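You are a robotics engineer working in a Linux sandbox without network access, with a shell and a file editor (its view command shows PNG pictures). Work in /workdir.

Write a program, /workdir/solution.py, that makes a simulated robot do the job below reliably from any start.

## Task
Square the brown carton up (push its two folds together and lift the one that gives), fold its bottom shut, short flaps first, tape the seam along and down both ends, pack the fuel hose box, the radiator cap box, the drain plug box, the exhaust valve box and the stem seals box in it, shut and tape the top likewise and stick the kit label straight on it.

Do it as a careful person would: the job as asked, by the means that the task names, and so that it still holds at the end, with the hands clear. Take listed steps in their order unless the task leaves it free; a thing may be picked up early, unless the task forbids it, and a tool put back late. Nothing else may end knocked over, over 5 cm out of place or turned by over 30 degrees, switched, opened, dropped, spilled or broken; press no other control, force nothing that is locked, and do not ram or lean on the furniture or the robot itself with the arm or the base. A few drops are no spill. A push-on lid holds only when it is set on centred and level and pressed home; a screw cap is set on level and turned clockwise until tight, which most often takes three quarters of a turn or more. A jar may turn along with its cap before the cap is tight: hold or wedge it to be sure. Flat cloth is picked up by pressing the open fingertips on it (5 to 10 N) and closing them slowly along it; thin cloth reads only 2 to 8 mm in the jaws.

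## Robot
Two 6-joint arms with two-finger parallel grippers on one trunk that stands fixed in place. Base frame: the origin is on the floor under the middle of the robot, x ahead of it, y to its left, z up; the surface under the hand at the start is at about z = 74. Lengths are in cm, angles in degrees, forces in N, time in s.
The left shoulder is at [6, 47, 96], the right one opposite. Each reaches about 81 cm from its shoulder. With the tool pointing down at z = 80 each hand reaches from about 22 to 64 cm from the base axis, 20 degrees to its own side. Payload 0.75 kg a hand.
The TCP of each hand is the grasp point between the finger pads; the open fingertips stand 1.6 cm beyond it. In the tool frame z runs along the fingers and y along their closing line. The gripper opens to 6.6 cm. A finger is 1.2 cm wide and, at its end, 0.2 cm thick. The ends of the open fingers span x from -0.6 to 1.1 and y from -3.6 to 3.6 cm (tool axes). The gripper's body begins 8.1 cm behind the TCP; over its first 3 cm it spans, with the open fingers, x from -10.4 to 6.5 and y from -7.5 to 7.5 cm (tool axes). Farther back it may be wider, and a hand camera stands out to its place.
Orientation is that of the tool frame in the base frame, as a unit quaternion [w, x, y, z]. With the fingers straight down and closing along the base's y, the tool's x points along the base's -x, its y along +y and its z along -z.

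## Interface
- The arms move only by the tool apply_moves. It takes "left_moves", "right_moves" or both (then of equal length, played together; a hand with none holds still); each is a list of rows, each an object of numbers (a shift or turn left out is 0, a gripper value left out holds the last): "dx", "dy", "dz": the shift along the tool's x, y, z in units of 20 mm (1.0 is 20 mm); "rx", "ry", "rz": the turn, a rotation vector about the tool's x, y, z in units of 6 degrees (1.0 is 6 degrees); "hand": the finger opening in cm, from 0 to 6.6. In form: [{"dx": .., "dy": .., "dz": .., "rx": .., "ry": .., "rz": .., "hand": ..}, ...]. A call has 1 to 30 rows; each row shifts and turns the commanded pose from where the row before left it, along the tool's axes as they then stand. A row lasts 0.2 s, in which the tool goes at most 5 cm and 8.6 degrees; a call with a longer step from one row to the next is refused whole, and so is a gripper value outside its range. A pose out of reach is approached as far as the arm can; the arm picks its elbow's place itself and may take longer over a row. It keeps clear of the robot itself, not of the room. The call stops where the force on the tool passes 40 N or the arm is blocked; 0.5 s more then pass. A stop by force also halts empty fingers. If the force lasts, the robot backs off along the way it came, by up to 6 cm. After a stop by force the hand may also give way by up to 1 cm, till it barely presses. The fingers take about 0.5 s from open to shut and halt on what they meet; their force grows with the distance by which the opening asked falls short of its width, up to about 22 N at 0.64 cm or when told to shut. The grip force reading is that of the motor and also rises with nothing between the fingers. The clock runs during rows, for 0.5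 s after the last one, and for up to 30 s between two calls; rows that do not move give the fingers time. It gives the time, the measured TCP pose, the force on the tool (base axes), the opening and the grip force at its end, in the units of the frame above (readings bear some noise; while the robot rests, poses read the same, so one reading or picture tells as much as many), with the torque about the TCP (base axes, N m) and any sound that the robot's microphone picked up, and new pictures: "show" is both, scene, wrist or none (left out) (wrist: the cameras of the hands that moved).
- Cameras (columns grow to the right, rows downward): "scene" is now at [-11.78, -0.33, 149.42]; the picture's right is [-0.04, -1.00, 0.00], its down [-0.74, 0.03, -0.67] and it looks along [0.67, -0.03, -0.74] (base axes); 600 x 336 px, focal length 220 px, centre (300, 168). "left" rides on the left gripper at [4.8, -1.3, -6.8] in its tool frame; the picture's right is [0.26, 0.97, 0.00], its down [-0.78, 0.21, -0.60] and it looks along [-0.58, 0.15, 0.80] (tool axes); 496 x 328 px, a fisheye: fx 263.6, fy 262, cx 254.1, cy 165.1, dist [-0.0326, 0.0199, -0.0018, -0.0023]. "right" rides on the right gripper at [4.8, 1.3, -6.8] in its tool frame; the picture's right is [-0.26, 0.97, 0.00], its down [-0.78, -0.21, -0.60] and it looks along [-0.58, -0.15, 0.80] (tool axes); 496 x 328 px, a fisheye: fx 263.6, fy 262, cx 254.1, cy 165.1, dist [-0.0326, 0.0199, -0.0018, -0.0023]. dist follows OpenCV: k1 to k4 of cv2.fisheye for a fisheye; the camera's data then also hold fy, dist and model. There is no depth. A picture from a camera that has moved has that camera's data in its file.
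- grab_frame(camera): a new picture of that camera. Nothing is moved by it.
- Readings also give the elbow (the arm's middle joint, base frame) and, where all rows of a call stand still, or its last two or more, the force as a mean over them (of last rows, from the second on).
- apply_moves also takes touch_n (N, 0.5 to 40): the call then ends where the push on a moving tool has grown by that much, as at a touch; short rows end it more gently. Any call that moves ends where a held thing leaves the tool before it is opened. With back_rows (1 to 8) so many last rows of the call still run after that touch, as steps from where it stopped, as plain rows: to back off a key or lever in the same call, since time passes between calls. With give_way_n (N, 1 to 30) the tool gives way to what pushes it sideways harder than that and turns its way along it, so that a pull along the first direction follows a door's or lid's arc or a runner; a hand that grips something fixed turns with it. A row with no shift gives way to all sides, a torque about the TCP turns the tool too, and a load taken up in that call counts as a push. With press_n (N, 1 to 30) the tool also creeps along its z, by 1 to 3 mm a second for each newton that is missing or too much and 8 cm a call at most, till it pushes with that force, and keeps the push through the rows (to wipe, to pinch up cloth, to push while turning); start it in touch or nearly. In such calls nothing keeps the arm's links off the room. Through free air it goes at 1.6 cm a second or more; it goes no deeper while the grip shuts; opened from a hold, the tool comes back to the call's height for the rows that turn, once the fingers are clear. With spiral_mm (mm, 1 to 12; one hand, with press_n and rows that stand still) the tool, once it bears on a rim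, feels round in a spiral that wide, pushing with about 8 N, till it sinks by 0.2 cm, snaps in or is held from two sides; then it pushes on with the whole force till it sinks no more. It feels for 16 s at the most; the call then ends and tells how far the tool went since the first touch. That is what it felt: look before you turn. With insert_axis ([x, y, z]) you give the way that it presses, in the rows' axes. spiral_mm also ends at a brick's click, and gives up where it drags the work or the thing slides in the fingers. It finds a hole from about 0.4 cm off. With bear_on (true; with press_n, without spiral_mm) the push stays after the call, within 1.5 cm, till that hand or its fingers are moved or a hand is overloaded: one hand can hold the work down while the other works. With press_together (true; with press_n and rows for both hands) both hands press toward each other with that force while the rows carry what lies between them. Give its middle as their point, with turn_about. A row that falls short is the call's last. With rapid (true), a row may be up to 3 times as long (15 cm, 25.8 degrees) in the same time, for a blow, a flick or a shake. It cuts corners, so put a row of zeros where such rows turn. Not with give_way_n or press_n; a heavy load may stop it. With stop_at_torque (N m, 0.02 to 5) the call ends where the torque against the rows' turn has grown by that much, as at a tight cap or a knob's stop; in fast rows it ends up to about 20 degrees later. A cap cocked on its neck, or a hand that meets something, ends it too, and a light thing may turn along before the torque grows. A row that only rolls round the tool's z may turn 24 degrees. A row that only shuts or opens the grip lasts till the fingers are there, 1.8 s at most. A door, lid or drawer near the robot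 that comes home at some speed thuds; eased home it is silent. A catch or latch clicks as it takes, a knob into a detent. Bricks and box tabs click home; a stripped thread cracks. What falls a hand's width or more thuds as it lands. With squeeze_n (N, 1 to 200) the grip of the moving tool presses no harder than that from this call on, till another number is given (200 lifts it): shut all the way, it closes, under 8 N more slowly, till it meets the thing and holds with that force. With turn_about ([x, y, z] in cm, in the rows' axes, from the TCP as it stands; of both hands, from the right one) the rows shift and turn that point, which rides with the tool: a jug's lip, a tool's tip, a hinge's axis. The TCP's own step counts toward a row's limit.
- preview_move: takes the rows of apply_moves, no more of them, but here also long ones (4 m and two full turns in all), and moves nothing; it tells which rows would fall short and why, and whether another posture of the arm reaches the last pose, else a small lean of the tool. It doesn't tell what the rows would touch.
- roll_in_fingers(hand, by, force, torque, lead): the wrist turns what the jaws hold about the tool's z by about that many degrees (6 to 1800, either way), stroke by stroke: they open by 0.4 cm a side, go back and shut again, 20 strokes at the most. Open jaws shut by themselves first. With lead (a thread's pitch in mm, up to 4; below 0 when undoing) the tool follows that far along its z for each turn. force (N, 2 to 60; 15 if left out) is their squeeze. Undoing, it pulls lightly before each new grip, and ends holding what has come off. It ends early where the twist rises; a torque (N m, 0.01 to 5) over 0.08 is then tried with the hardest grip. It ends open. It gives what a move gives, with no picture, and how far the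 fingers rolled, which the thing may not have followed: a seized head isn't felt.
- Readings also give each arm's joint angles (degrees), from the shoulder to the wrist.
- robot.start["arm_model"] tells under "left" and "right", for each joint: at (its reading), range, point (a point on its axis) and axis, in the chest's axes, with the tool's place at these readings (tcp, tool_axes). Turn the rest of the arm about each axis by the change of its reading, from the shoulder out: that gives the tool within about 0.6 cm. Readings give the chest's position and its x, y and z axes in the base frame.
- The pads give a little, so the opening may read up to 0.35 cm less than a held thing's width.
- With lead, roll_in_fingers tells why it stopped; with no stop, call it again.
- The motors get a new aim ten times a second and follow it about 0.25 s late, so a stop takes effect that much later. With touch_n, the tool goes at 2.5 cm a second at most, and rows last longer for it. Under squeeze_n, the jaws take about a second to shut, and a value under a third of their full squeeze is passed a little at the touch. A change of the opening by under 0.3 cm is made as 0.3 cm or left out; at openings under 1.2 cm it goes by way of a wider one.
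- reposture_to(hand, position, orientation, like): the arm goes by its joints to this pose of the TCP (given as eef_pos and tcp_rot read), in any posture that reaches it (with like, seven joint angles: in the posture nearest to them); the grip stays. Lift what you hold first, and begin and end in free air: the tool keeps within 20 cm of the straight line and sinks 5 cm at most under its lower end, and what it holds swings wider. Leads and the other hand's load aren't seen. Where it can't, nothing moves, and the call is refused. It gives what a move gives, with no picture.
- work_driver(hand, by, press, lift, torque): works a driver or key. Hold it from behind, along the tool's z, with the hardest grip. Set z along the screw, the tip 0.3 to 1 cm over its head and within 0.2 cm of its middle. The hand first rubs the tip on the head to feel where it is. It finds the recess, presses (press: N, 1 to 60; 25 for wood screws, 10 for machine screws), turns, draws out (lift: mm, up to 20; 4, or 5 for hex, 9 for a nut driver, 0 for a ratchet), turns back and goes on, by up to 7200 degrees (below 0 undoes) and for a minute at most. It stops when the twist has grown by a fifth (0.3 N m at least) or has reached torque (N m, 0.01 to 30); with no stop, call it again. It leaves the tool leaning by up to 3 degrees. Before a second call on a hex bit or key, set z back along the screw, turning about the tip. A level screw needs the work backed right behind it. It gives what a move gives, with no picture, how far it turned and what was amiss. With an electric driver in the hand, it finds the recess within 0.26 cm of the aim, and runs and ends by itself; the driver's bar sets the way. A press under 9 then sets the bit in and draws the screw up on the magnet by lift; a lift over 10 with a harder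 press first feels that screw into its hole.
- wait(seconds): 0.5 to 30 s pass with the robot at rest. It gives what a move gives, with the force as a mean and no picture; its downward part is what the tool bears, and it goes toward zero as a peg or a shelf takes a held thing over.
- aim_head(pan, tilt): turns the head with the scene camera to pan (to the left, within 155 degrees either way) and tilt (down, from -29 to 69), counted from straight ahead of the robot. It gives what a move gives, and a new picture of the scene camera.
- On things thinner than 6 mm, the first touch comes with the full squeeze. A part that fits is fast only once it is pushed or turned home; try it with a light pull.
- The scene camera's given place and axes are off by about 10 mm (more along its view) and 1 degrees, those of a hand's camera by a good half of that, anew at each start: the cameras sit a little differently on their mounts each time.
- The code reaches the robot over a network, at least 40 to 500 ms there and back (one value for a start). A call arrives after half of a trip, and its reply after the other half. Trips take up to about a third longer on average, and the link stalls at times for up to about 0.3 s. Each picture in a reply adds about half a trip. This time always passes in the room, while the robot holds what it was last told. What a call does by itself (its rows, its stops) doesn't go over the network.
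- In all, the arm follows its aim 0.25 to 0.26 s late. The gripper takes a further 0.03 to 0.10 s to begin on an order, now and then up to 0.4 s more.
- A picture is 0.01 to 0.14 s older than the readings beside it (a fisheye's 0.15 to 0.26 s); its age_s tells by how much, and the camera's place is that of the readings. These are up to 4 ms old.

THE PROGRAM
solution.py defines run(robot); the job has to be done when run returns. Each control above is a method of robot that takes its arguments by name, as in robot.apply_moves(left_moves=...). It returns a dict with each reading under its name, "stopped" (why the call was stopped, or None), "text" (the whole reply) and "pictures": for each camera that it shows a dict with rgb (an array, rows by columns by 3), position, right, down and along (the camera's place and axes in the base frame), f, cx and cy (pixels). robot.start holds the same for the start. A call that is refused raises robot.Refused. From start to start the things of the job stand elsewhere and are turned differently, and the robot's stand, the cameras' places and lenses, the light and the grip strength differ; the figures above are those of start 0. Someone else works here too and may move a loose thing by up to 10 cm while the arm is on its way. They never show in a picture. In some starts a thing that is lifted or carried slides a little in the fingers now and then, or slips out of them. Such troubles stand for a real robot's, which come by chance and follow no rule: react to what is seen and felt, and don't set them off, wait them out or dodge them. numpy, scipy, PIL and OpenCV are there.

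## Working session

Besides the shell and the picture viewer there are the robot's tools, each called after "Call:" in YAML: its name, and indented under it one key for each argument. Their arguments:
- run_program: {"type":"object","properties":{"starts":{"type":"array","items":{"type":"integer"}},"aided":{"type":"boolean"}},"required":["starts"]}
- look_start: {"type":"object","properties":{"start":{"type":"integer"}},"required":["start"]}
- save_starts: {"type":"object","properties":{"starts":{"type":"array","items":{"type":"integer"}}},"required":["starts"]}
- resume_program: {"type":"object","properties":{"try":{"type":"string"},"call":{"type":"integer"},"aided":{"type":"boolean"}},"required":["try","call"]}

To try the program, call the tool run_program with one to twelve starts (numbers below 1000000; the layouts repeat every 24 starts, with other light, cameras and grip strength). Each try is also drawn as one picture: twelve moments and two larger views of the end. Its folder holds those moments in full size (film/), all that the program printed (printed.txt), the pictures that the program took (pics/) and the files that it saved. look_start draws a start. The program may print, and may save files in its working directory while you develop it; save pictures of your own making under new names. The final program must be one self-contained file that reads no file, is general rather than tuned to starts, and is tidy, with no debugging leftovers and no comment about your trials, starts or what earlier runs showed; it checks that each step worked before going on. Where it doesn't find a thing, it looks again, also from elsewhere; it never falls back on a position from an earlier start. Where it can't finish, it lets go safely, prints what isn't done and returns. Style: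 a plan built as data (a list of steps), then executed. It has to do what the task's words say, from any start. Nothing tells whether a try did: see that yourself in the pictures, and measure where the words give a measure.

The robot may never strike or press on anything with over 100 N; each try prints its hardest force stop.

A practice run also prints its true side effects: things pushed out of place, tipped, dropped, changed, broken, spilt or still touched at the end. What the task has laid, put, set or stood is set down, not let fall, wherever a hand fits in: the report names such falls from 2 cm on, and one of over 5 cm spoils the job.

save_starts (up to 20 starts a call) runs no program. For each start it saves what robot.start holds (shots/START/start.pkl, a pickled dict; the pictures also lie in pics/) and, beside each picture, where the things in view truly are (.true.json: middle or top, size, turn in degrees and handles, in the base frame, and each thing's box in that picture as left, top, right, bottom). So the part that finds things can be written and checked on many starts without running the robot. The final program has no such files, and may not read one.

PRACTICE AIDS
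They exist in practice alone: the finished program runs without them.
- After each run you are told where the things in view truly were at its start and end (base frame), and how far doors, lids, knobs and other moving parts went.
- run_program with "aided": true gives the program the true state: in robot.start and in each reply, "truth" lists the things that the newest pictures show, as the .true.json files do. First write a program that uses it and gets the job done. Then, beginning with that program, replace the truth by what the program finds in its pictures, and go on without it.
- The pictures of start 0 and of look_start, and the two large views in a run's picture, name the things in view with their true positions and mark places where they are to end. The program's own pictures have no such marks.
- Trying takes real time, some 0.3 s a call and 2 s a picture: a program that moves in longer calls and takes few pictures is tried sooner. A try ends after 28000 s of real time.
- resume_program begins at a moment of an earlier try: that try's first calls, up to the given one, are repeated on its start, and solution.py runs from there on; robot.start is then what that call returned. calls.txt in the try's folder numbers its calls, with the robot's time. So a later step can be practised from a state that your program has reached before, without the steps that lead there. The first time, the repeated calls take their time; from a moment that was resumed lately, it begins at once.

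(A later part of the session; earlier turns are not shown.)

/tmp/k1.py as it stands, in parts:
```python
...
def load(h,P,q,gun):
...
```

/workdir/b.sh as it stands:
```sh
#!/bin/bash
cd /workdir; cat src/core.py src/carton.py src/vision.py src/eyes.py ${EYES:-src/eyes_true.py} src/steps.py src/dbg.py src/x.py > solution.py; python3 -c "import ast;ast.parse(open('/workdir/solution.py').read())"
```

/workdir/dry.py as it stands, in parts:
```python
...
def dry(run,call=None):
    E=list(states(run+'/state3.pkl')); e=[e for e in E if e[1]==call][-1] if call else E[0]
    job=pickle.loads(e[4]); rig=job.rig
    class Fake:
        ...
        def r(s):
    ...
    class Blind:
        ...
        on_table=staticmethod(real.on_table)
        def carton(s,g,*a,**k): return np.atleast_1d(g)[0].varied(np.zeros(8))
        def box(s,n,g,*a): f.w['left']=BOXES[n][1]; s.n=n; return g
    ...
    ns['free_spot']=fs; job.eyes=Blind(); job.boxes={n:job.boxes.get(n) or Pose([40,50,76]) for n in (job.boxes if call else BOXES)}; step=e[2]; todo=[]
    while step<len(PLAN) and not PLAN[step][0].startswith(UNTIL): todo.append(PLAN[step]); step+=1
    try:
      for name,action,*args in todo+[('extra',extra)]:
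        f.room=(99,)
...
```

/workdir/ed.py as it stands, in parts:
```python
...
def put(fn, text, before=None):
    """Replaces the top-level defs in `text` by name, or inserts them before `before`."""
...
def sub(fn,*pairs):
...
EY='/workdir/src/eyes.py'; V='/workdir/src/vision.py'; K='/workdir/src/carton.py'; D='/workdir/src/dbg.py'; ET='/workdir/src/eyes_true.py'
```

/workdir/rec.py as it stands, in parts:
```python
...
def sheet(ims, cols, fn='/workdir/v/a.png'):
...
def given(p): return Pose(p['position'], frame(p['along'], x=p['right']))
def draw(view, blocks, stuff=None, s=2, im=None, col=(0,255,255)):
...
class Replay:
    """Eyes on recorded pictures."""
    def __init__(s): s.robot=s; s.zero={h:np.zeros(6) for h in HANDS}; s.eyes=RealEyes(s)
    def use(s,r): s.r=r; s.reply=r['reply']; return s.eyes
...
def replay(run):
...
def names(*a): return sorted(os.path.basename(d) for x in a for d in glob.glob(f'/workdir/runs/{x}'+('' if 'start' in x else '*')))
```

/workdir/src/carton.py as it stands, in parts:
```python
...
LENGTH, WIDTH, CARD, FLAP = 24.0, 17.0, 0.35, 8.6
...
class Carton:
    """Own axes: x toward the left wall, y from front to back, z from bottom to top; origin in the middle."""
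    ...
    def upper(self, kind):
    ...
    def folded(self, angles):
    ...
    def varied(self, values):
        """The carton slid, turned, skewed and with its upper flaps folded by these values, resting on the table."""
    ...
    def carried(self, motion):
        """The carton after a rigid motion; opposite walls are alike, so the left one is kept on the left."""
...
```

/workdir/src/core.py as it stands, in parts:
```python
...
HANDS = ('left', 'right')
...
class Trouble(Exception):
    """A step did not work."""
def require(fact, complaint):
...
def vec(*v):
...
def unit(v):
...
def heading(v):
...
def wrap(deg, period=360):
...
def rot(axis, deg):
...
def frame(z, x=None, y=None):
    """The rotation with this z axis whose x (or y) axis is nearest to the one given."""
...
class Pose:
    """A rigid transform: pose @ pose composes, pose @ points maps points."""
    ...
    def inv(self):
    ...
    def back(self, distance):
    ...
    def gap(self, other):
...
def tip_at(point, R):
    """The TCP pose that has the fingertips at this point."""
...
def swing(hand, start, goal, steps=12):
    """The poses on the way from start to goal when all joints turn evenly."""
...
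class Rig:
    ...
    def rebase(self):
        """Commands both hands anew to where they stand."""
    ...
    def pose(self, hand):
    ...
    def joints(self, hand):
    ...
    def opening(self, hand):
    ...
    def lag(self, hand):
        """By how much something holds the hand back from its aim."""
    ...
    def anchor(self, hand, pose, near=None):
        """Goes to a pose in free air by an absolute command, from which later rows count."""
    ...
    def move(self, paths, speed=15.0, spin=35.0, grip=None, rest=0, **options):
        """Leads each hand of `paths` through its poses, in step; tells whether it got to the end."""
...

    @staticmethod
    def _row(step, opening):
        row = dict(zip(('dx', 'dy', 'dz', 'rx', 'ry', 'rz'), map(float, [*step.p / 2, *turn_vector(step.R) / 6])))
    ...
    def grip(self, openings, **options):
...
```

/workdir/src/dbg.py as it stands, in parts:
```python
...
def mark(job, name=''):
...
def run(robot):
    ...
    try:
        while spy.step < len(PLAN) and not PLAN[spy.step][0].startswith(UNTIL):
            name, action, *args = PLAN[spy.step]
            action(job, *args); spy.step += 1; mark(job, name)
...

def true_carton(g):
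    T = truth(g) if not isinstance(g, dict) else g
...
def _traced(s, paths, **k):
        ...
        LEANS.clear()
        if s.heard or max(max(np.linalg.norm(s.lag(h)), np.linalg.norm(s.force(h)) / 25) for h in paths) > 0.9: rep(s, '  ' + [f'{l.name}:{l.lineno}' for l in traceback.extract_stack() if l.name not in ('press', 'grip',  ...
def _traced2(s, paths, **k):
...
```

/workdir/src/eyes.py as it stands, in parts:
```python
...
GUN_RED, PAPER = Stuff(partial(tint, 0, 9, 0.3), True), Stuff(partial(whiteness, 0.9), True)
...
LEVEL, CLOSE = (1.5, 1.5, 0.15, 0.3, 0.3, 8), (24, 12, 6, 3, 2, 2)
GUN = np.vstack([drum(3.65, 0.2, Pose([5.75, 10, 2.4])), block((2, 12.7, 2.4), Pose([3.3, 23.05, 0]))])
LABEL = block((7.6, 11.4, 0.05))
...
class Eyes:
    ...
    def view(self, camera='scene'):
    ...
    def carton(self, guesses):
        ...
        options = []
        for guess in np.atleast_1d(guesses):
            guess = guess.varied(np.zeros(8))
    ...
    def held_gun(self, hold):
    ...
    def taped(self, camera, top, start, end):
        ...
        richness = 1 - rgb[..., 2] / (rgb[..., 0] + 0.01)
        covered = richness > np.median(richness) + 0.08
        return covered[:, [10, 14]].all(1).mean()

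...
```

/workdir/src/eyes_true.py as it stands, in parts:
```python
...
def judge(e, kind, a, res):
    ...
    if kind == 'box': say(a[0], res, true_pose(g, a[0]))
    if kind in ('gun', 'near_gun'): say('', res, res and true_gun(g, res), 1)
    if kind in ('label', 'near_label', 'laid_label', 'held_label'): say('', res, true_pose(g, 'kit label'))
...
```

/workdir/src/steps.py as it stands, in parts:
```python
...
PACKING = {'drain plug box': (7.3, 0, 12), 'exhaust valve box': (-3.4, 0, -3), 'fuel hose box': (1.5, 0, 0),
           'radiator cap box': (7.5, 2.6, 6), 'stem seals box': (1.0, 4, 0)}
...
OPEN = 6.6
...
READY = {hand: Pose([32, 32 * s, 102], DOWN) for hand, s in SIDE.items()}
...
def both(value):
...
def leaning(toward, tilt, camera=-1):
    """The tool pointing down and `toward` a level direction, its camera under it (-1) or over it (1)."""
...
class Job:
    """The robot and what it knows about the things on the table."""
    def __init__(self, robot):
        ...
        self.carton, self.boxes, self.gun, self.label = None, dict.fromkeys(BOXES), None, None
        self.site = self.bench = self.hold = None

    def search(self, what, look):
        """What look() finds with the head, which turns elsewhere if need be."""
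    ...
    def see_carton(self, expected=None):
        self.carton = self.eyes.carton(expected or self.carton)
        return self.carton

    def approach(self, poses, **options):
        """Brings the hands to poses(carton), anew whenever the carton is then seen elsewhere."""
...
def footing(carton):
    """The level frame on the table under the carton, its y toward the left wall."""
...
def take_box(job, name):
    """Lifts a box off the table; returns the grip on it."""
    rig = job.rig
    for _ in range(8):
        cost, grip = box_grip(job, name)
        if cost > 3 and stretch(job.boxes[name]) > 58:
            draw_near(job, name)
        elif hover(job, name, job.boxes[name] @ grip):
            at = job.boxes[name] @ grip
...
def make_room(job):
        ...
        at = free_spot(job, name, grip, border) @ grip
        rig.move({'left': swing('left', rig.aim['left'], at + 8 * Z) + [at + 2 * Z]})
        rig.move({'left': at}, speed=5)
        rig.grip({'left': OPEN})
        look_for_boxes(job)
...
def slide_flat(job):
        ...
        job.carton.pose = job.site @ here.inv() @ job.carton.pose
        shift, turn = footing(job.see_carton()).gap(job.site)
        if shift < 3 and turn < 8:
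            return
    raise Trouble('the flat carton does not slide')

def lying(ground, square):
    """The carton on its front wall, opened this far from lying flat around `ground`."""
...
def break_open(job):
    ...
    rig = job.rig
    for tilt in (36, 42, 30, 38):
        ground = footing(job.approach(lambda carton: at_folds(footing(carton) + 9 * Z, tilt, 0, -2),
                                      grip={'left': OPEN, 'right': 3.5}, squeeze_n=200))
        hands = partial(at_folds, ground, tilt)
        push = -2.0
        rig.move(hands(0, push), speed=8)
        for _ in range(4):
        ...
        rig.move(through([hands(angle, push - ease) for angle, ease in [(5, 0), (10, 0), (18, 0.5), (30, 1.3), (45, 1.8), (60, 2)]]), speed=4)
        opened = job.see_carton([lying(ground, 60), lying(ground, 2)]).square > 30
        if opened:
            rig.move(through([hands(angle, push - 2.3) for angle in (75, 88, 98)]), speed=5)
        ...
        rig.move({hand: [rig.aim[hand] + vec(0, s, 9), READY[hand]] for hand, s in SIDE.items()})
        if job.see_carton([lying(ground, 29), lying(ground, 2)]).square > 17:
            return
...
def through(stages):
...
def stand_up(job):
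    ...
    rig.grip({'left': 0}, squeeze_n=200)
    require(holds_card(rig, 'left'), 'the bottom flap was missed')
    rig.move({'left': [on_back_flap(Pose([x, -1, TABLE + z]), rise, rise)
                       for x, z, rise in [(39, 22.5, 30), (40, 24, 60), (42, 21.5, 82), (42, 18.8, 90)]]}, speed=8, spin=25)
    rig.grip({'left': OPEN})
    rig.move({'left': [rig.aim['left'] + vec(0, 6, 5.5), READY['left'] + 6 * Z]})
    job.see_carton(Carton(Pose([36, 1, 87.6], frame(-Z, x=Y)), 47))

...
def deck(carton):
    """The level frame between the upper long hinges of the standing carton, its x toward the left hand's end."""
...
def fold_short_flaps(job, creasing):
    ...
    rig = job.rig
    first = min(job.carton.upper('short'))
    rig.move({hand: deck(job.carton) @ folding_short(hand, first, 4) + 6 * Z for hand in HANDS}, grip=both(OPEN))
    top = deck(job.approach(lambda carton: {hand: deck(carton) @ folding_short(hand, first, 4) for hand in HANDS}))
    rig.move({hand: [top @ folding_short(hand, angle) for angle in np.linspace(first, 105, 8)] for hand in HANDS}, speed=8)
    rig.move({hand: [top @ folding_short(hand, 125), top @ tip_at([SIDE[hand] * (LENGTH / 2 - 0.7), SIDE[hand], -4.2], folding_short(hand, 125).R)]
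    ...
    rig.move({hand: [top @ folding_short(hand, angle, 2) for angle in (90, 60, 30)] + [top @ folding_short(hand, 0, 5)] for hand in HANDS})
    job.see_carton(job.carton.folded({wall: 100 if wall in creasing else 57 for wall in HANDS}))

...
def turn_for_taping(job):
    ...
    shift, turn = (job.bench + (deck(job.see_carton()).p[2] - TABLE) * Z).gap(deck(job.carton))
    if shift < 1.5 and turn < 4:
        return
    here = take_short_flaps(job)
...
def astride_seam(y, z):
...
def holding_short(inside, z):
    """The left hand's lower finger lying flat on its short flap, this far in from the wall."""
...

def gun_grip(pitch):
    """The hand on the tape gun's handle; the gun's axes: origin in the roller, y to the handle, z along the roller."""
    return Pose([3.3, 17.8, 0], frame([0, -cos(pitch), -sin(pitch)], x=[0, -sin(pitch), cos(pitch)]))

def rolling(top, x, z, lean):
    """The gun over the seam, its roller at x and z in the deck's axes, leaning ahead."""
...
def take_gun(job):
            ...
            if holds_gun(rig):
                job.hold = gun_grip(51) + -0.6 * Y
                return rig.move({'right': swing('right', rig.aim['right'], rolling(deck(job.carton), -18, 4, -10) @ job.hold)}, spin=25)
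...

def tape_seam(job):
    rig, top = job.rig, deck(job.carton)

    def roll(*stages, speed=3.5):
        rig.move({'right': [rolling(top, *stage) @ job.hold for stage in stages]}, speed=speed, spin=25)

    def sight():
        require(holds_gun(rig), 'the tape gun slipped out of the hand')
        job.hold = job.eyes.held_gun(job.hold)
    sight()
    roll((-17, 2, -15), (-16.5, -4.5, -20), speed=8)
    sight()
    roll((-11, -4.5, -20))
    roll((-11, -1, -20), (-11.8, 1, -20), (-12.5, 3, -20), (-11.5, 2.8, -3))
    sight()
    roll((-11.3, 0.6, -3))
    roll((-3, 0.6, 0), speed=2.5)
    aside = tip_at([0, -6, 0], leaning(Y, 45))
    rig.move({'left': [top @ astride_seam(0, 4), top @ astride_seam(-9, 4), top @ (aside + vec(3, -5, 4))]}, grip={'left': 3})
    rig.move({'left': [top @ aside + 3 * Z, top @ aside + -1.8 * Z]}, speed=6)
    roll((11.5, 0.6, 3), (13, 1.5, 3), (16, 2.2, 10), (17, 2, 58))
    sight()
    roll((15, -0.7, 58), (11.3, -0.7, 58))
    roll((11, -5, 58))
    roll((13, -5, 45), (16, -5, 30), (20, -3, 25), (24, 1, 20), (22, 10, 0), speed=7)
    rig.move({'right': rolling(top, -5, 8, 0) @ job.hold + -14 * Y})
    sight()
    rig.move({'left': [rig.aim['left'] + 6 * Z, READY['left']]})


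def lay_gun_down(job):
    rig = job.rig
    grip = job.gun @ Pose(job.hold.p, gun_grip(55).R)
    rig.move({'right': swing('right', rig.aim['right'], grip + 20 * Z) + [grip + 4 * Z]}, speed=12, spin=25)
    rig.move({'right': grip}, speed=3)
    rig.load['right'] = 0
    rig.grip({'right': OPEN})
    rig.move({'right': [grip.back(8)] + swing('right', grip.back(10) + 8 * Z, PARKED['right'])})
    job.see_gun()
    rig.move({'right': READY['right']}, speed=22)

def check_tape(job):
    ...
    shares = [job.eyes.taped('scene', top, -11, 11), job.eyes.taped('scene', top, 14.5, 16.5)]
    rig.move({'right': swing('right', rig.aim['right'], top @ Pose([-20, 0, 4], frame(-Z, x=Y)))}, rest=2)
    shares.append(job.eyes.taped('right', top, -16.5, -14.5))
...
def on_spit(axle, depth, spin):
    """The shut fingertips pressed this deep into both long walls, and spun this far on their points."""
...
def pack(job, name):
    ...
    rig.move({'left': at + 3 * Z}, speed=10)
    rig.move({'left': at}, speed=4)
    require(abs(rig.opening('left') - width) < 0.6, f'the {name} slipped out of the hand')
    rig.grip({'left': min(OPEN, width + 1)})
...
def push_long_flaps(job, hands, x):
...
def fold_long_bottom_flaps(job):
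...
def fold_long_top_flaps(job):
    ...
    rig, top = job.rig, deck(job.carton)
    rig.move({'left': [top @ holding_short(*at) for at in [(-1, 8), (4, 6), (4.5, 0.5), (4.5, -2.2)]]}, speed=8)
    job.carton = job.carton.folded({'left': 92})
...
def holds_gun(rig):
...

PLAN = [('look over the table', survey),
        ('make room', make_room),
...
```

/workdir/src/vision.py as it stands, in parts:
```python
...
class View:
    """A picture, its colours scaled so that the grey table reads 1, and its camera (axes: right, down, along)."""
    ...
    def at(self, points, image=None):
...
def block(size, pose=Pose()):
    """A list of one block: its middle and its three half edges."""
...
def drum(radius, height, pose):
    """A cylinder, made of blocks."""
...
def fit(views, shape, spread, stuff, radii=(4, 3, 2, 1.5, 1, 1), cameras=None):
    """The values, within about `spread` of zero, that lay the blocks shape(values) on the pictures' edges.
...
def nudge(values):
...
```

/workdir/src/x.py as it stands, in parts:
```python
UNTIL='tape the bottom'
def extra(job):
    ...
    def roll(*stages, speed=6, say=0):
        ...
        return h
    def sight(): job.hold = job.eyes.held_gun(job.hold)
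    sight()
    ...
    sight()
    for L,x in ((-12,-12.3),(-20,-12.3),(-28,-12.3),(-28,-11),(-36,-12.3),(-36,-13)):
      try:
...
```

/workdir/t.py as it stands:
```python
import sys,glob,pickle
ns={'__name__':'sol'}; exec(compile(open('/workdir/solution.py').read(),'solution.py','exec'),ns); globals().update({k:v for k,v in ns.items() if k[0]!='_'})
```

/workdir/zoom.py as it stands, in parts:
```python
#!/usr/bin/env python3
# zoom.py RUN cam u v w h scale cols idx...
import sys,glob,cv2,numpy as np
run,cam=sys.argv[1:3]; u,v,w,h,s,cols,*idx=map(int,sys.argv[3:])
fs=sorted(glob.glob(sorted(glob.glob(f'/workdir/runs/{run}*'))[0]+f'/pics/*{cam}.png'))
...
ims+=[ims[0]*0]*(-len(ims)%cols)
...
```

```bash
cd /workdir && ./zoom.py 092 scene 300 150 100 110 3 4 -9 -8 -6 -5 -4 -3 -2 -1; grep -h "heard" runs/092*/printed.txt | sed 's/  */ /g' | cut -c1-100 | tail -8
```

```text
R (11, -7, 58) [13.6 -0.4 -9.5] lean 49 side -5 yaw 2 [-0.5 0.1 -0.2] extra:1664 r e [0. 0.1 0.1] F 
| heard: snap
 extra:1664 r e [-0.6 0. -0.4] F [-7 12 -4] w2.3 heard: rip 
R (12, -7, 70) [13.8 -0.8 -9.8] lean 62 side -3 yaw -3 [-0.5 -0.1 -0.3] extra:1664 r e [ 0.1 -0.1 -0
| heard: snap
 extra:1664 r e [-0.7 0.3 -0.6] F [-8 11 -5] w2.3 heard: rip 
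R (11, -7, 70) [13.7 -1. -9.8] lean 62 side -4 yaw -0 [-0.6 0.1 -0.4] extra:1664 r e [-0.1 0.1 -0.2]
| heard: snap
```

View /workdir/v/a.png

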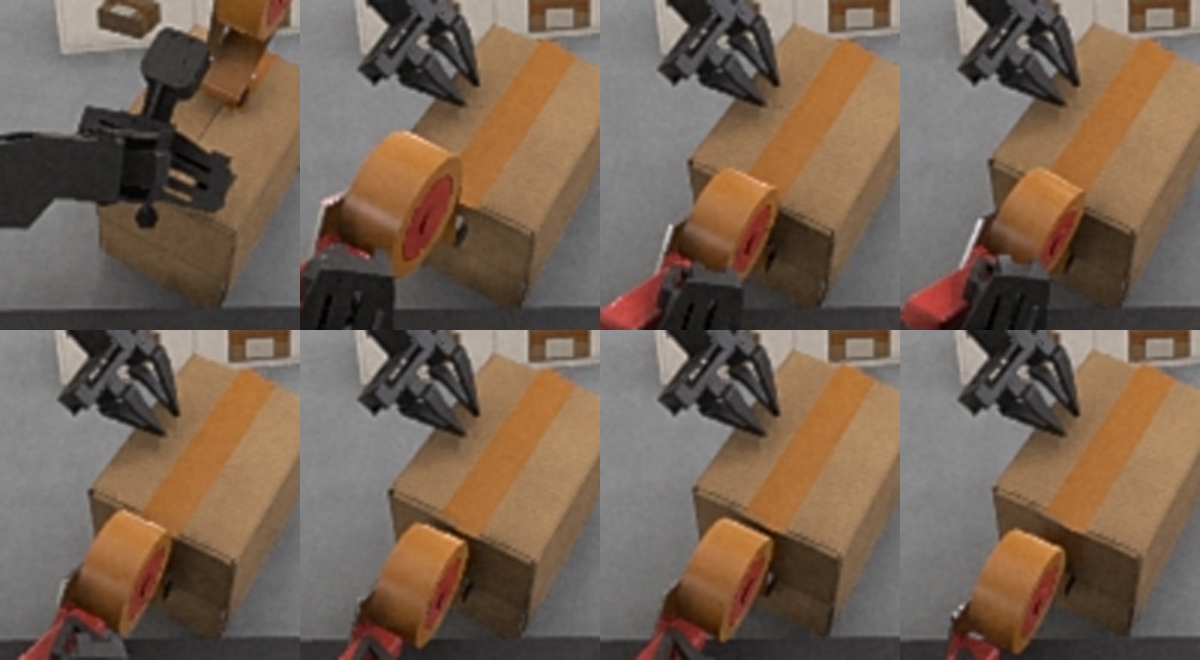

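```bash
cd /workdir && python3 - <<'E'
s=open('src/x.py').read()
s=s[:s.index("    for L,x in ((-12")]+'''    for L,x in ((-30,-10),(-35,-9),(-35,-8),(-40,-11),(-40,-10),(-45,-12),(-45,-11),(-45,-10),(-45,-9),(-55,-12),(-55,-11)):
      try:
        roll((-16,-5,L),(x,-5,L),say=1); h=roll((x,1,L),speed=3.5); l=rig.lag('right'); w=rig.opening('right'); print('\\nR|',l,w,h,'|',roll((-17,2,L),(-20,10,-10),(-17,0,-20)))
      except Trouble as e: print('R',L,e)
    sight()
rep=lambda *a:0
'''
open('src/x.py','w').write(s)
E
./b.sh
```

```text
(no output)
```

Call:
resume_program:
  try: "091_start1"
  call: 195
  aided: true

```text
start 1: the program ran to its end; ended at 526 s after 55 calls; force stops 0; side effects: kit carton back bottom is still touched; kit carton front bottom is still touched; kit tape gun is still touched; picture: runs/093_start1/film.png
truly, at the start (base frame, cm): fuel hose box middle [43.6, 32.1, 76.0], turned -37.0 degrees; brown carton inside top [41.0, -3.5, 82.8], turned -104.0 degrees; radiator cap box middle [38.1, 45.1, 76.0], turned 112.0 degrees; drain plug box middle [34.7, 22.9, 75.3], turned 1.0 degrees; exhaust valve box middle [52.3, 15.8, 75.4], turned 106.0 degrees; stem seals box middle [31.3, 31.8, 75.1], turned 11.0 degrees; kit label middle [55.9, -44.1, 81.5], turned -66.0 degrees; brown carton back wall middle [41.4, -21.1, 75.2], turned to 178.0 degrees (shut 90.0, open 0.0); brown carton back bottom flap middle [32.2, -18.8, 75.2], turned to 0.0 degrees (shut 90.0, open 0.0); brown carton front bottom flap middle [36.3, -2.3, 74.2], turned to 0.0 degrees (shut 90.0, open 0.0); brown carton back top flap middle [50.5, -23.3, 75.2], turned to 0.0 degrees (shut 90.0, open 0.0); brown carton left wall middle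 [46.2, -1.1, 74.9], turned to 2.0 degrees (shut 90.0, open 0.0); brown carton left bottom flap middle [37.5, 1.0, 74.9], turned to 0.0 degrees (shut 90.0, open 0.0); brown carton front top flap middle [54.5, -6.8, 74.2], turned to 0.0 degrees (shut 90.0, open 0.0); brown carton left top flap middle [54.9, -3.3, 74.9], turned to 0.0 degrees (shut 90.0, open 0.0); red tape gun middle [37.1, -47.2, 76.9], turned 70.0 degrees
truly, at the end (base frame, cm): brown carton middle [28.3, -12.1, 87.6], turned -29.0 degrees; fuel hose box middle [46.9, 52.6, 76.0], turned 3.0 degrees; brown carton inside top [32.5, -4.5, 92.1], turned -29.0 degrees; radiator cap box middle [38.1, 45.1, 76.0], turned 112.0 degrees; drain plug box middle [32.3, 55.7, 75.3], turned 0.0 degrees; exhaust valve box middle [58.6, 53.5, 75.4], turned 90.0 degrees; stem seals box middle [28.6, 37.8, 75.1], turned 90.0 degrees; kit label middle [55.9, -44.1, 81.5], turned -66.0 degrees; brown carton left bottom flap middle [25.8, -1.0, 91.9], turned to 95.6 degrees (shut 90.0, open 0.0); brown carton front bottom flap middle [30.4, -8.4, 93.3], turned to 82.1 degrees (shut 90.0, open 0.0); brown carton back bottom flap middle [35.2, -1.0, 93.2], turned to 83.2 degrees (shut 90.0, open 0.0); red tape gun middle [62.4, -20.9, 94.8], turned 131.0 degrees; brown carton left wall middle [22.1, 1.2, 87.6], turned to 87.7 degrees (shut 90.0, open 0.0); brown carton right bottom flap middle [39.8, -8.4, 92.0], turned to 94.7 degrees (shut 90.0, open 0.0); brown carton back wall middle [37.3, 2.7, 87.6], turned to 92.3 degrees (shut 90.0, open 0.0); brown carton right wall middle [43.5, -10.6, 87.6], turned to 87.7 degrees (shut 90.0, open 0.0)
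truly, parts that move: brown carton back wall turns from 90 (shut) to 0 (open) degrees: 178 at the start, 92.1 to 178 on the way, 92.3 at the end; brown carton back bottom flap turns from 90 (shut) to 0 (open) degrees: 0 at the start, 0 to 90.4 on the way, 83.2 at the end; brown carton front bottom flap turns from 90 (shut) to 0 (open) degrees: 0 at the start, 0 to 90.4 on the way, 82.1 at the end; brown carton back top flap turns from 90 (shut) to 0 (open) degrees: 0 at the start, 0 to 0 on the way, 0 at the end; brown carton left wall turns from 90 (shut) to 0 (open) degrees: 2 at the start, 2 to 87.9 on the way, 87.7 at the end; brown carton left bottom flap turns from 90 (shut) to 0 (open) degrees: 0 at the start, 0 to 95.9 on the way, 95.6 at the end; brown carton front top flap turns from 90 (shut) to 0 (open) degrees: 0 at the start, 0 to 0 on the way, 0 at the end; brown carton left top flap turns from 90 (shut) to 0 (open) degrees: 0 at the start, 0 to 0 on the way, 0 at the end
```

```bash
cd /workdir && L=30 ./show.sh 0 | cut -c1-110
```

```text
== runs/093_start1
 gun at [-17.7 -4.8 3.6] eye [0.2 0.5 0.4] hold [3.3 17.8 -0.4] -36 0.54
 gun at [-16.3 -0.2 -5.2] eye [0.1 0.6 0.5] hold [3.3 18. -0.3] -38 0.66
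R (-10, -5, -30) [-13.6 0. -7. ] lean -20 side -2 yaw 0 [1.1 -1.5 0.1]
R| [1.1 -1.2 -0.1] 2.34 heard: rip | heard: snap
 !! stop at call 205 row 13 (right hand): the arm was blocked; the commanded pose is
R -35 a move was stopped: stopped in row 13 (right hand): the arm was blocked; the commanded pose is now the m
R (-8, -5, -35) [-13.6 0.5 -7.9] lean -25 side -1 yaw 2 [0.5 -0.8 -0.1]
R| [0.6 -0.6 0.5] 2.37 |
R (-11, -5, -40) [-13.8 0.2 -6.5] lean -38 side -0 yaw 3 [0.2 -0.1 -0.3]
R| [0. -0.1 -0.1] 2.18 |
R (-10, -5, -40) [-13.7 0.3 -6.7] lean -37 side -0 yaw 4 [0.5 -0.7 -0.2]
R| [0.5 -0.4 -0.3] 2.18 |
R (-12, -5, -45) [-14.9 -0.3 -5.8] lean -42 side -1 yaw 4 [0.2 -0. 0.6]
R| [0.1 0.1 -0.2] 2.18 |
R (-11, -5, -45) [-13.8 -0. -6.6] lean -43 side 1 yaw 4 [0.1 -0. -0.5]
R| [0.2 -0. -0.1] 2.18 |
R (-10, -5, -45) [-13.6 0.2 -6.8] lean -41 side 0 yaw 4 [0.4 -0.6 -0.2]
R| [0.4 -0.4 0.2] 2.19 |
R (-9, -5, -45) [-13.6 0.2 -7.2] lean -40 side -0 yaw 3 [0.9 -1. -0.2]
R| [0.8 -0.7 -0.4] 2.21 |
R (-12, -5, -55) [-15.3 -1.8 -6.9] lean -51 side -1 yaw 7 [0.4 -0. -0.3]
R| [0.2 0. -0.2] 2.18 |
R (-11, -5, -55) [-14.2 -1.1 -6.9] lean -52 side 0 yaw 6 [0.3 -0.2 -0.4] !! stop at call 246 row 11 (right han
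R -55 a move was stopped: stopped in row 11 (right hand): the arm was blocked; the commanded pose is now the m
 gun at [-21.3 -4.1 -5.2] eye [0.4 0.8 1. ] hold [3.4 18.5 -0.6] -39 0.56
```

```bash
cd /workdir && cat > t3.py <<'E'
from rec import *
import json
print({t['name'] for t in json.load(open(glob.glob('shots/0/pics/*scene*.true.json')[0]))} if 0 else '')
ims=[]
for n in range(24):
    p=pickle.load(open(f'shots/{n}/start.pkl','rb'))['pictures']['scene']; v=View(p,given(p))
    P=np.array([[(x,y,74) for y in np.arange(45,-55,-.5)] for x in np.arange(95,45,-.5)])
    im=np.clip(v.at(P),0,255).astype(np.uint8); im[50,::3]=im[70,::3]=im[::3,130]=(0,255,255); cv2.putText(im,str(n),(2,12),0,.4,(255,255,0)); ims.append(im)
sheet(ims,6)
E
python3 t3.py
```

```text
(no output)
```

View /workdir/v/a.png

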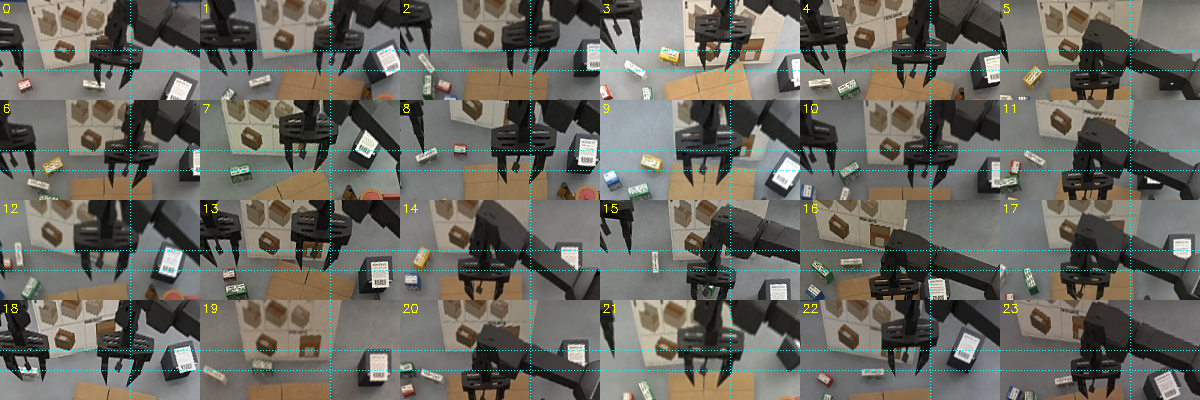

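```bash
cd /workdir && cat > t3.py <<'E'
from rec import *
import t
D=[]
for run in names('084_start0','085','091'):
    g,R=replay(run)
    for r in R:
        if r['kind']=='held_gun' and r['n']%2:
            e=g.use(r); D.append(([e.view('right'),e.view()], g.pose('right')@r['res'].inv()))
        if r['kind']=='near_gun':
            e=g.use(r); D.append(([e.view('right')], r['res']))
def model(x): return np.vstack([drum(3.65+x[0], 0.2, Pose([5.75+x[1], 10, 2.4+x[2]])), block((2+x[3], 12.7-x[4], 2.4+x[5]), Pose([3.3, 23.05+x[4]/2, 0]))])
views=[v for vs,P in D for v in vs]; own=[i for i,(vs,P) in enumerate(D) for v in vs]; base=[D[i][1].inv()@v.pose for i,v in zip(own,views)]
x,m=fit(views,model,[.3]*6+[.7,.7,.7,2,2,2]*len(D),GUN_RED,(8,5,3,2,2,1.5,1.5,1),lambda x:[nudge(x[6+6*i:])@b for i,b in zip(own,base)])
print(len(D),np.round(x[:6]*100),m)
ims=[cv2.resize(draw(v,model(x),GUN_RED,2),(600,400),interpolation=cv2.INTER_AREA) for v in (views[0],views[1])]
sheet(ims,2)
E
time python3 t3.py
```

```text
19 [ 11.  12.   5.   7. -64.  15.] 0.5405298458789541
real	0m3.540s
user	0m4.198s
sys	0m0.358s
```

View /workdir/v/a.png

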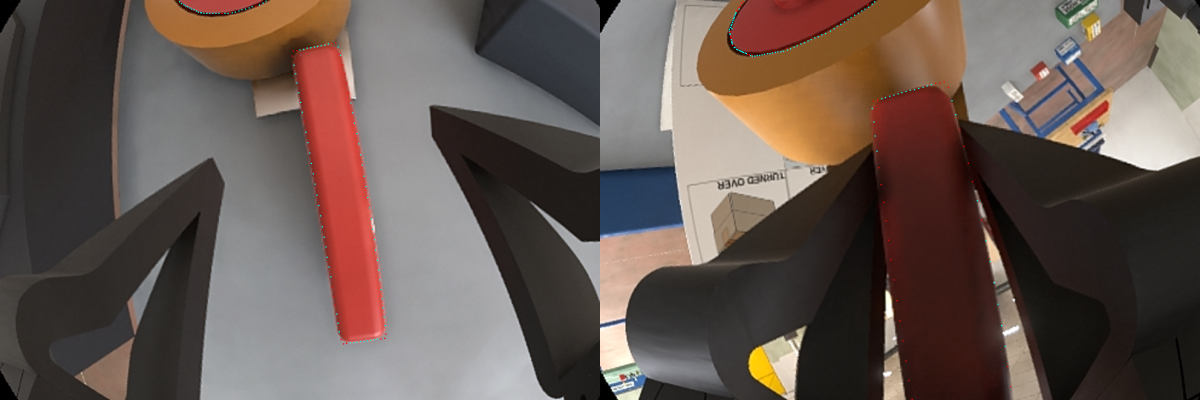

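```bash
cd /workdir && cat > e.py <<'E'
from ed import *
sub(EY,"drum(3.65, 0.2, Pose([5.75, 10, 2.4])), block((2, 12.7, 2.4), Pose([3.3, 23.05, 0]))","drum(3.75, 0.2, Pose([5.85, 10.6, 2.45])), block((2.05, 13.35, 2.55), Pose([3.3, 23.35, 0]))",
"""        covered = richness > np.median(richness) + 0.08
        return covered[:, [10, 14]].all(1).mean()""","""        bare = np.median(richness[:, [0, 1, 2, -3, -2, -1]], axis=0).max()
        return (richness[:, [11, 13]] > bare + 0.07).all(1).mean()""")
sub(S,"Pose([3.3, 17.8, 0]","Pose([3.3, 18.3, 0]","job.hold = gun_grip(51) + -0.6 * Y","job.hold = gun_grip(46)",
"top @ Pose([-20, 0, 4], frame(-Z, x=Y))","top @ Pose([-24, 0, 2], frame(-Z, x=Y - X))",
"""    rig.move({'right': swing('right', rig.aim['right'], grip + 20 * Z) + [grip + 4 * Z]}, speed=12, spin=25)
    rig.move({'right': grip}, speed=3)
""","""    rig.move({'right': swing('right', rig.aim['right'], grip + 20 * Z) + [grip + 8 * Z]}, speed=12, spin=25)
    rig.lower('right', grip, 0.5)
""",
"""+ [at + 2 * Z]})
        rig.move({'left': at}, speed=5)
""","""+ [at + 3 * Z]})
        rig.lower('left', at, 1)
""",
"    rig.move({'left': at}, speed=4)\n","    rig.lower('left', at, 1)\n",
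"""        self.site = self.bench = self.hold = None
""","""        self.site = self.bench = self.hold = None
        self.outcomes = []
""",
"""        self.carton = self.eyes.carton(expected or self.carton)
""",'''        """Looks for the carton as it was, or is expected to be, and in the other outcomes of the last handling."""
        guesses, self.outcomes = [expected or self.carton] + self.outcomes, []
        self.carton = self.eyes.carton(guesses)
''',
"""        opened = job.see_carton([lying(ground, 60), lying(ground, 2)]).square > 30
""","""        opened = job.see_carton().square > 30
        job.outcomes = [lying(ground, 29), lying(ground, 2)]
""",
"""        push = -2.0
""","""        job.outcomes, push = [lying(ground, 60), lying(ground, 29)], -2.0
""",
"job.see_carton([lying(ground, 29), lying(ground, 2)]).square > 17","job.see_carton().square > 17",
"""    rig = job.rig
    for _ in range(3):
        here = footing""","""    rig = job.rig
    for _ in range(4):
        shift, turn = footing(job.see_carton()).gap(job.site)
        if shift < 3 and turn < 8 or job.carton.square > 17:
            return
        here = footing""",
"""        shift, turn = footing(job.see_carton()).gap(job.site)
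        if shift < 3 and turn < 8:
            return
    raise""","    raise",
"""    for tilt in (36, 42, 30, 38):
""","""    for tilt in (36, 42, 30, 38):
        if job.see_carton().square > 17:
            return
""","""        if job.see_carton().square > 17:
            return
    raise""","    raise",
"""    rig = job.rig
    carton = job.approach(lambda carton: {'left': swing""","""    rig = job.rig
    if job.carton.stands:
        return
    carton = job.approach(lambda carton: {'left': swing""",
"""'the bottom flap was missed')
""","""'the bottom flap was missed')
    job.outcomes = [Carton(Pose([36, 1, 87.6], frame(-Z, x=Y)), 47)]
""",
"    job.see_carton(Carton(Pose([36, 1, 87.6], frame(-Z, x=Y)), 47))","    require(job.see_carton().stands, 'the carton does not stand')",
"""    first = min(job.carton.upper('short'))
""","""    first = min(job.carton.upper('short'))
    if first > 45:
        return
""",
"""    job.see_carton(job.carton.folded({wall: 100 if wall in creasing else 57 for wall in HANDS}))""",
"""    expected = job.carton.folded({wall: 100 if wall in creasing else 57 for wall in HANDS})
    require(min(job.see_carton(expected).upper('short')) > 35, 'the short flaps do not stay folded')""",
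"    if shift < 1.5 and turn < 4:\n","    if shift < 1.5 and turn < 4 or max(job.carton.upper('short')) > 20:\n",
"""    rig.move({'left': [top @ holding_short(*at) for at in [(-1, 8)""","""    if max(job.carton.upper('long')) > 35:
        return push_long_flaps(job, HANDS, 2)
    rig.move({'left': [top @ holding_short(*at) for at in [(-1, 8)""")
sub(C,"""    @staticmethod
    def _row""",'''    def lower(self, hand, pose, doubt):
        """Sets a held thing down at a pose, or where it meets something up to `doubt` higher."""
        self.press(lambda depth: {hand: pose + -depth * Z}, -doubt, 0, 0.7)

    @staticmethod
    def _row''')
put(S,'''
def tape_seam(job):
    """Rolls the gun up the far wall, along the seam and down the near wall, while the left hand holds the carton."""
    rig, top = job.rig, deck(job.carton)

    def roll(*stages, speed=4):
        rig.move({'right': [rolling(top, *stage) @ job.hold for stage in stages]}, speed=speed, spin=25)

    def press(stage, limit, strain):
        return rig.press(lambda depth: {'right': rolling(top, *stage(depth)) @ job.hold}, strain, limit, strain)

    def sight():
        require(holds_gun(rig), 'the tape gun slipped out of the hand')
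        job.hold = job.eyes.held_gun(job.hold)

    def brace(way):
        rig.move({'left': rig.aim['left'] + top.R @ way}, speed=4)
    sight()
    roll((-17, 2, -20), (-16, -4, -33), speed=8)
    sight()
    brace(-X)
    depth = press(lambda depth: (depth - ROLLER_AT_WALL, depth / 4 - 4.5, -33), 5, 2.1)
    roll((depth - ROLLER_AT_WALL, depth / 4 - 0.5, -33), speed=2.5)
    roll((-13.5, 0, -30), (-13.5, 3, -20), (-11.5, 2.8, -3))
    brace(X)
    sight()
    height = ROLLER - press(lambda depth: (-11.3, ROLLER - depth, -3), 3.5, 1.9)
    roll((-3, height, 0), speed=3)
    aside = tip_at([0, -6, 0], leaning(Y, 45))
    rig.move({'left': [top @ astride_seam(0, 4), top @ astride_seam(-9, 4), top @ (aside + vec(3, -5, 4)), top @ aside + 3 * Z]},
             speed=10, grip={'left': 3})
    rig.press(lambda depth: {'left': top @ aside + -depth * Z}, 1, 3, 2.4)
    roll((11.5, height, 3), (12.5, 1.5, 3), (16, 2.2, 10), (17, 2, 64))
    sight()
    brace(X)
    roll((15, -0.7, 64))
    depth = press(lambda depth: (ROLLER_AT_WALL - depth, depth / 2 - 1.2, 64), 4.5, 1.3)
    roll((ROLLER_AT_WALL - depth, depth / 2 - 5, 64), speed=2.5)
    roll((13.5, -5, 55), (16, -5, 30), (20, -3, 25), (24, 1, 20), (22, 10, 0), speed=7)
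    rig.move({'right': rolling(top, -5, 8, 0) @ job.hold + -14 * Y})
    sight()
    brace(-X)
    rig.move({'left': [rig.aim['left'] + 6 * Z, READY['left']]})


def turn_over(job):
    """Lifts the carton between two fingertips, near its open end, so that its weight swings it upright."""
    rig = job.rig

    def axle(carton):
        pose = carton.pose
        return Pose(pose @ (4.3 * Z), rot(Z, 145 + wrap(heading(pose.R[:, 1]) - 55, 180))) @ Pose(1.2 * pose.R[2, 2] * X)
    for _ in range(5):
        if job.see_carton().pose.R[2, 2] > 0.7:
            return
        here = axle(job.approach(lambda carton: {hand: swing(hand, rig.aim[hand], pose + 6 * Z)
                                                 for hand, pose in on_spit(axle(carton), -6, 0).items()}, grip=both(0)))
        job.outcomes = [job.carton.carried(job.bench @ Pose(2 * X, rot(Y, turn)) @ here.inv()) for turn in (180, 90, 0, -90)]
        rig.move(on_spit(here, -3, 0))
        depth = rig.press(lambda depth: on_spit(here, depth, 0), 0.5, 3, 1)
        rig.move(on_spit(here + 13 * Z, depth, 10), speed=4)
        require((rig.lag('right') - rig.lag('left')) @ here.R[:, 1] > 0.8, 'the carton slid from between the fingertips')
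        rig.move(through([on_spit(job.bench @ Pose([-3, 0, 21]), depth, spin) for spin in range(20, 90, 20)]), speed=6)
        drop = rig.press(lambda drop: on_spit(job.bench @ Pose([2, 0, -drop]), depth, 80), -11.5, -8, 0.5)
        rig.move(on_spit(job.bench @ Pose([2, 0, -drop]), -3, 80), speed=4)
        rig.move({hand: swing(hand, rig.aim[hand].back(4) + 9 * Z, READY[hand]) for hand in HANDS})
    raise Trouble('the carton could not be turned over')
''')
sub(S,"def gun_grip(pitch):","ROLLER = 1.4\nROLLER_AT_WALL = LENGTH / 2 + 0.2 + ROLLER\n\n\ndef gun_grip(pitch):")
s=open(S).read()
s=s[:s.index("PLAN = [")]+'''def withdraw(job):
    """After a trouble: puts down what the hands hold, takes them clear and looks at the carton anew."""
    rig = job.rig
    rig.rebase()
    if rig.load['right'] and holds_gun(rig):
        away = unit((rig.aim['right'].p - job.carton.pose.p) * (1, 1, 0))
        rig.move({'right': rig.aim['right'] + (3 * away + 10 * Z)}, speed=6)
        lay_gun_down(job)
    rig.load['right'] = 0
    rig.grip({hand: min(OPEN, rig.opening(hand) + 2) for hand in HANDS})
    clear = {hand: rig.aim[hand].back(5) + np.clip(102 - rig.aim[hand].back(5).p[2], 0, 10) * Z for hand in HANDS}
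    rig.move(clear, speed=8)
    for hand in HANDS:
        if rig.joints(hand)[4] < 0:
            rig.anchor(hand, READY[hand])
        rig.move({hand: swing(hand, rig.aim[hand], READY[hand])})
    if job.carton:
        job.see_carton()


TAPING = [(hold_seam,), (take_gun,), (tape_seam,), (lay_gun_down,), (check_tape,)]
PLAN = [('look over the table', [(survey,)]),
        ('open the flat carton', [(make_room,), (slide_flat,), (break_open,)]),
        ('square the carton up', [(stand_up,), (true_up,)]),
        ('shut and tape its bottom', [(turn_for_taping,), (fold_short_flaps, HANDS), (push_long_flaps, HANDS, 0), *TAPING]),
        ('turn it over', [(turn_over,), (spread_flaps, 'long'), (spread_flaps, 'short')]),
        *[(f'pack the {name}', [(pack, name)]) for name in PACKING],
        ('shut and tape its top', [(turn_for_taping,), (fold_short_flaps, ['right']), (fold_long_top_flaps,), *TAPING]),
        ('stick the label on', [(take_label,), (lay_label,), (press_label,)])]
ATTEMPTS = 4


def carry_out(job, name, steps):
    """Runs the steps of one part of the plan, from the first again after a trouble; tells whether they got done."""
    troubles = Trouble, job.rig.robot.Refused
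    for _ in range(ATTEMPTS):
        try:
            for action, *args in steps:
                action(job, *args)
            return True
        except troubles as trouble:
            print(f'Trouble trying to {name}: {trouble}.')
        try:
            withdraw(job)
        except troubles as trouble:
            print(f'Trouble taking the hands clear: {trouble}.')
    return False


def run(robot):
    job = Job(robot)
    for number, (name, steps) in enumerate(PLAN):
        if not carry_out(job, name, steps):
            return print(f'Not done: {"; ".join(name for name, _ in PLAN[number:])}.')
    print('The job is done.')
'''
s=re.sub(r"def fold_long_bottom_flaps.*\n.*\n\n\n","",s)
open(S,'w').write(s)
d=open(D).read()
a=d.index("    try:\n        while spy.step"); b=d.index("def true_carton")
d=d[:a]+'''    fails = {}
    def where(e): return ' '.join(f'{l.name}:{l.lineno}' for l in traceback.extract_tb(e.__traceback__) if l.name not in ('run', 'require', 'move', 'call', '_traced', '_traced2', '_command'))
    try:
        while spy.step < len(FLAT) and not FLAT[spy.step][0].startswith(UNTIL):
            name, first, action, *args = FLAT[spy.step]
            try: action(job, *args); spy.step += 1; mark(job, name)
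            except (Trouble, spy.Refused) as e:
                print('TROUBLE', where(e), str(e)[:110]); fails[first] = fails.get(first, 0) + 1
                try: withdraw(job)
                except (Trouble, spy.Refused) as e: print('TROUBLE', where(e), str(e)[:110])
                spy.step = first; mark(job, 'withdrawn')
                if fails[first] >= TRIES: print('GAVE UP'); return
        extra(job); print('DONE')
    except Exception: print('CRASH', traceback.format_exc()[-900:])
    finally: print('END call', spy.n, ' ' * 3000)
FLAT = []; TRIES = 2
for _i, (_, _steps) in enumerate(PLAN): FLAT += [(f'{_i} {s[0].__name__}' + ''.join(' ' + a for a in s[1:] if isinstance(a, str)), len(FLAT), *s) for s in _steps]

'''+d[b:]
d=d.replace("('press', 'grip', 'approach', 'roll')","('press', 'grip', 'approach', 'roll', 'lower', 'brace')")
open(D,'w').write(d)
sub('/workdir/dry.py',"while step<len(PLAN) and not PLAN[step][0].startswith(UNTIL): todo.append(PLAN[step]); step+=1","while step<len(FLAT) and not FLAT[step][0].startswith(UNTIL): todo.append(FLAT[step][:1]+FLAT[step][2:]); step+=1",
"def carton(s,g,*a,**k): return np.atleast_1d(g)[0].varied(np.zeros(8))","def carton(s,g,*a,**k): return g[len(g)>1].varied(np.zeros(8))","job=pickle.loads(e[4]); rig=job.rig","job=pickle.loads(e[4]); rig=job.rig; job.outcomes=[]","+[('extra',extra)]","")
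sub(EY,"for guess in np.atleast_1d(guesses):","for guess in guesses:")
E
python3 e.py; echo > src/x.py; ./b.sh && ./dry.py 091
cat > sum.sh <<'E'
#!/bin/bash
# sum.sh [RUN]: troubles and the last mark of each try
cd /workdir; N=${1:-$(ls runs | tail -1 | cut -d_ -f1)}
for R in $(ls -dv runs/${N}_*); do echo "== ${R:5} $(grep '^@' $R/printed.txt | grep -v withdrawn | tail -1)"; grep -E "^TROUBLE|^Trouble|^Not done|^The job|CRASH|DONE|Error|!! |label off${2:+|$2}" $R/printed.txt | sed 's/  */ /g; s/; the comm.*//; s/a move was stopped.*//; s/the force on the tool passed its limit at/F/' | cut -c1-130 | head -${L:-8}; done
E
chmod +x sum.sh
```

```text
dry ok 091_start1 834
dry ok 091_start2 868
dry ok 091_start4 846
dry ok 091_start5 819
```

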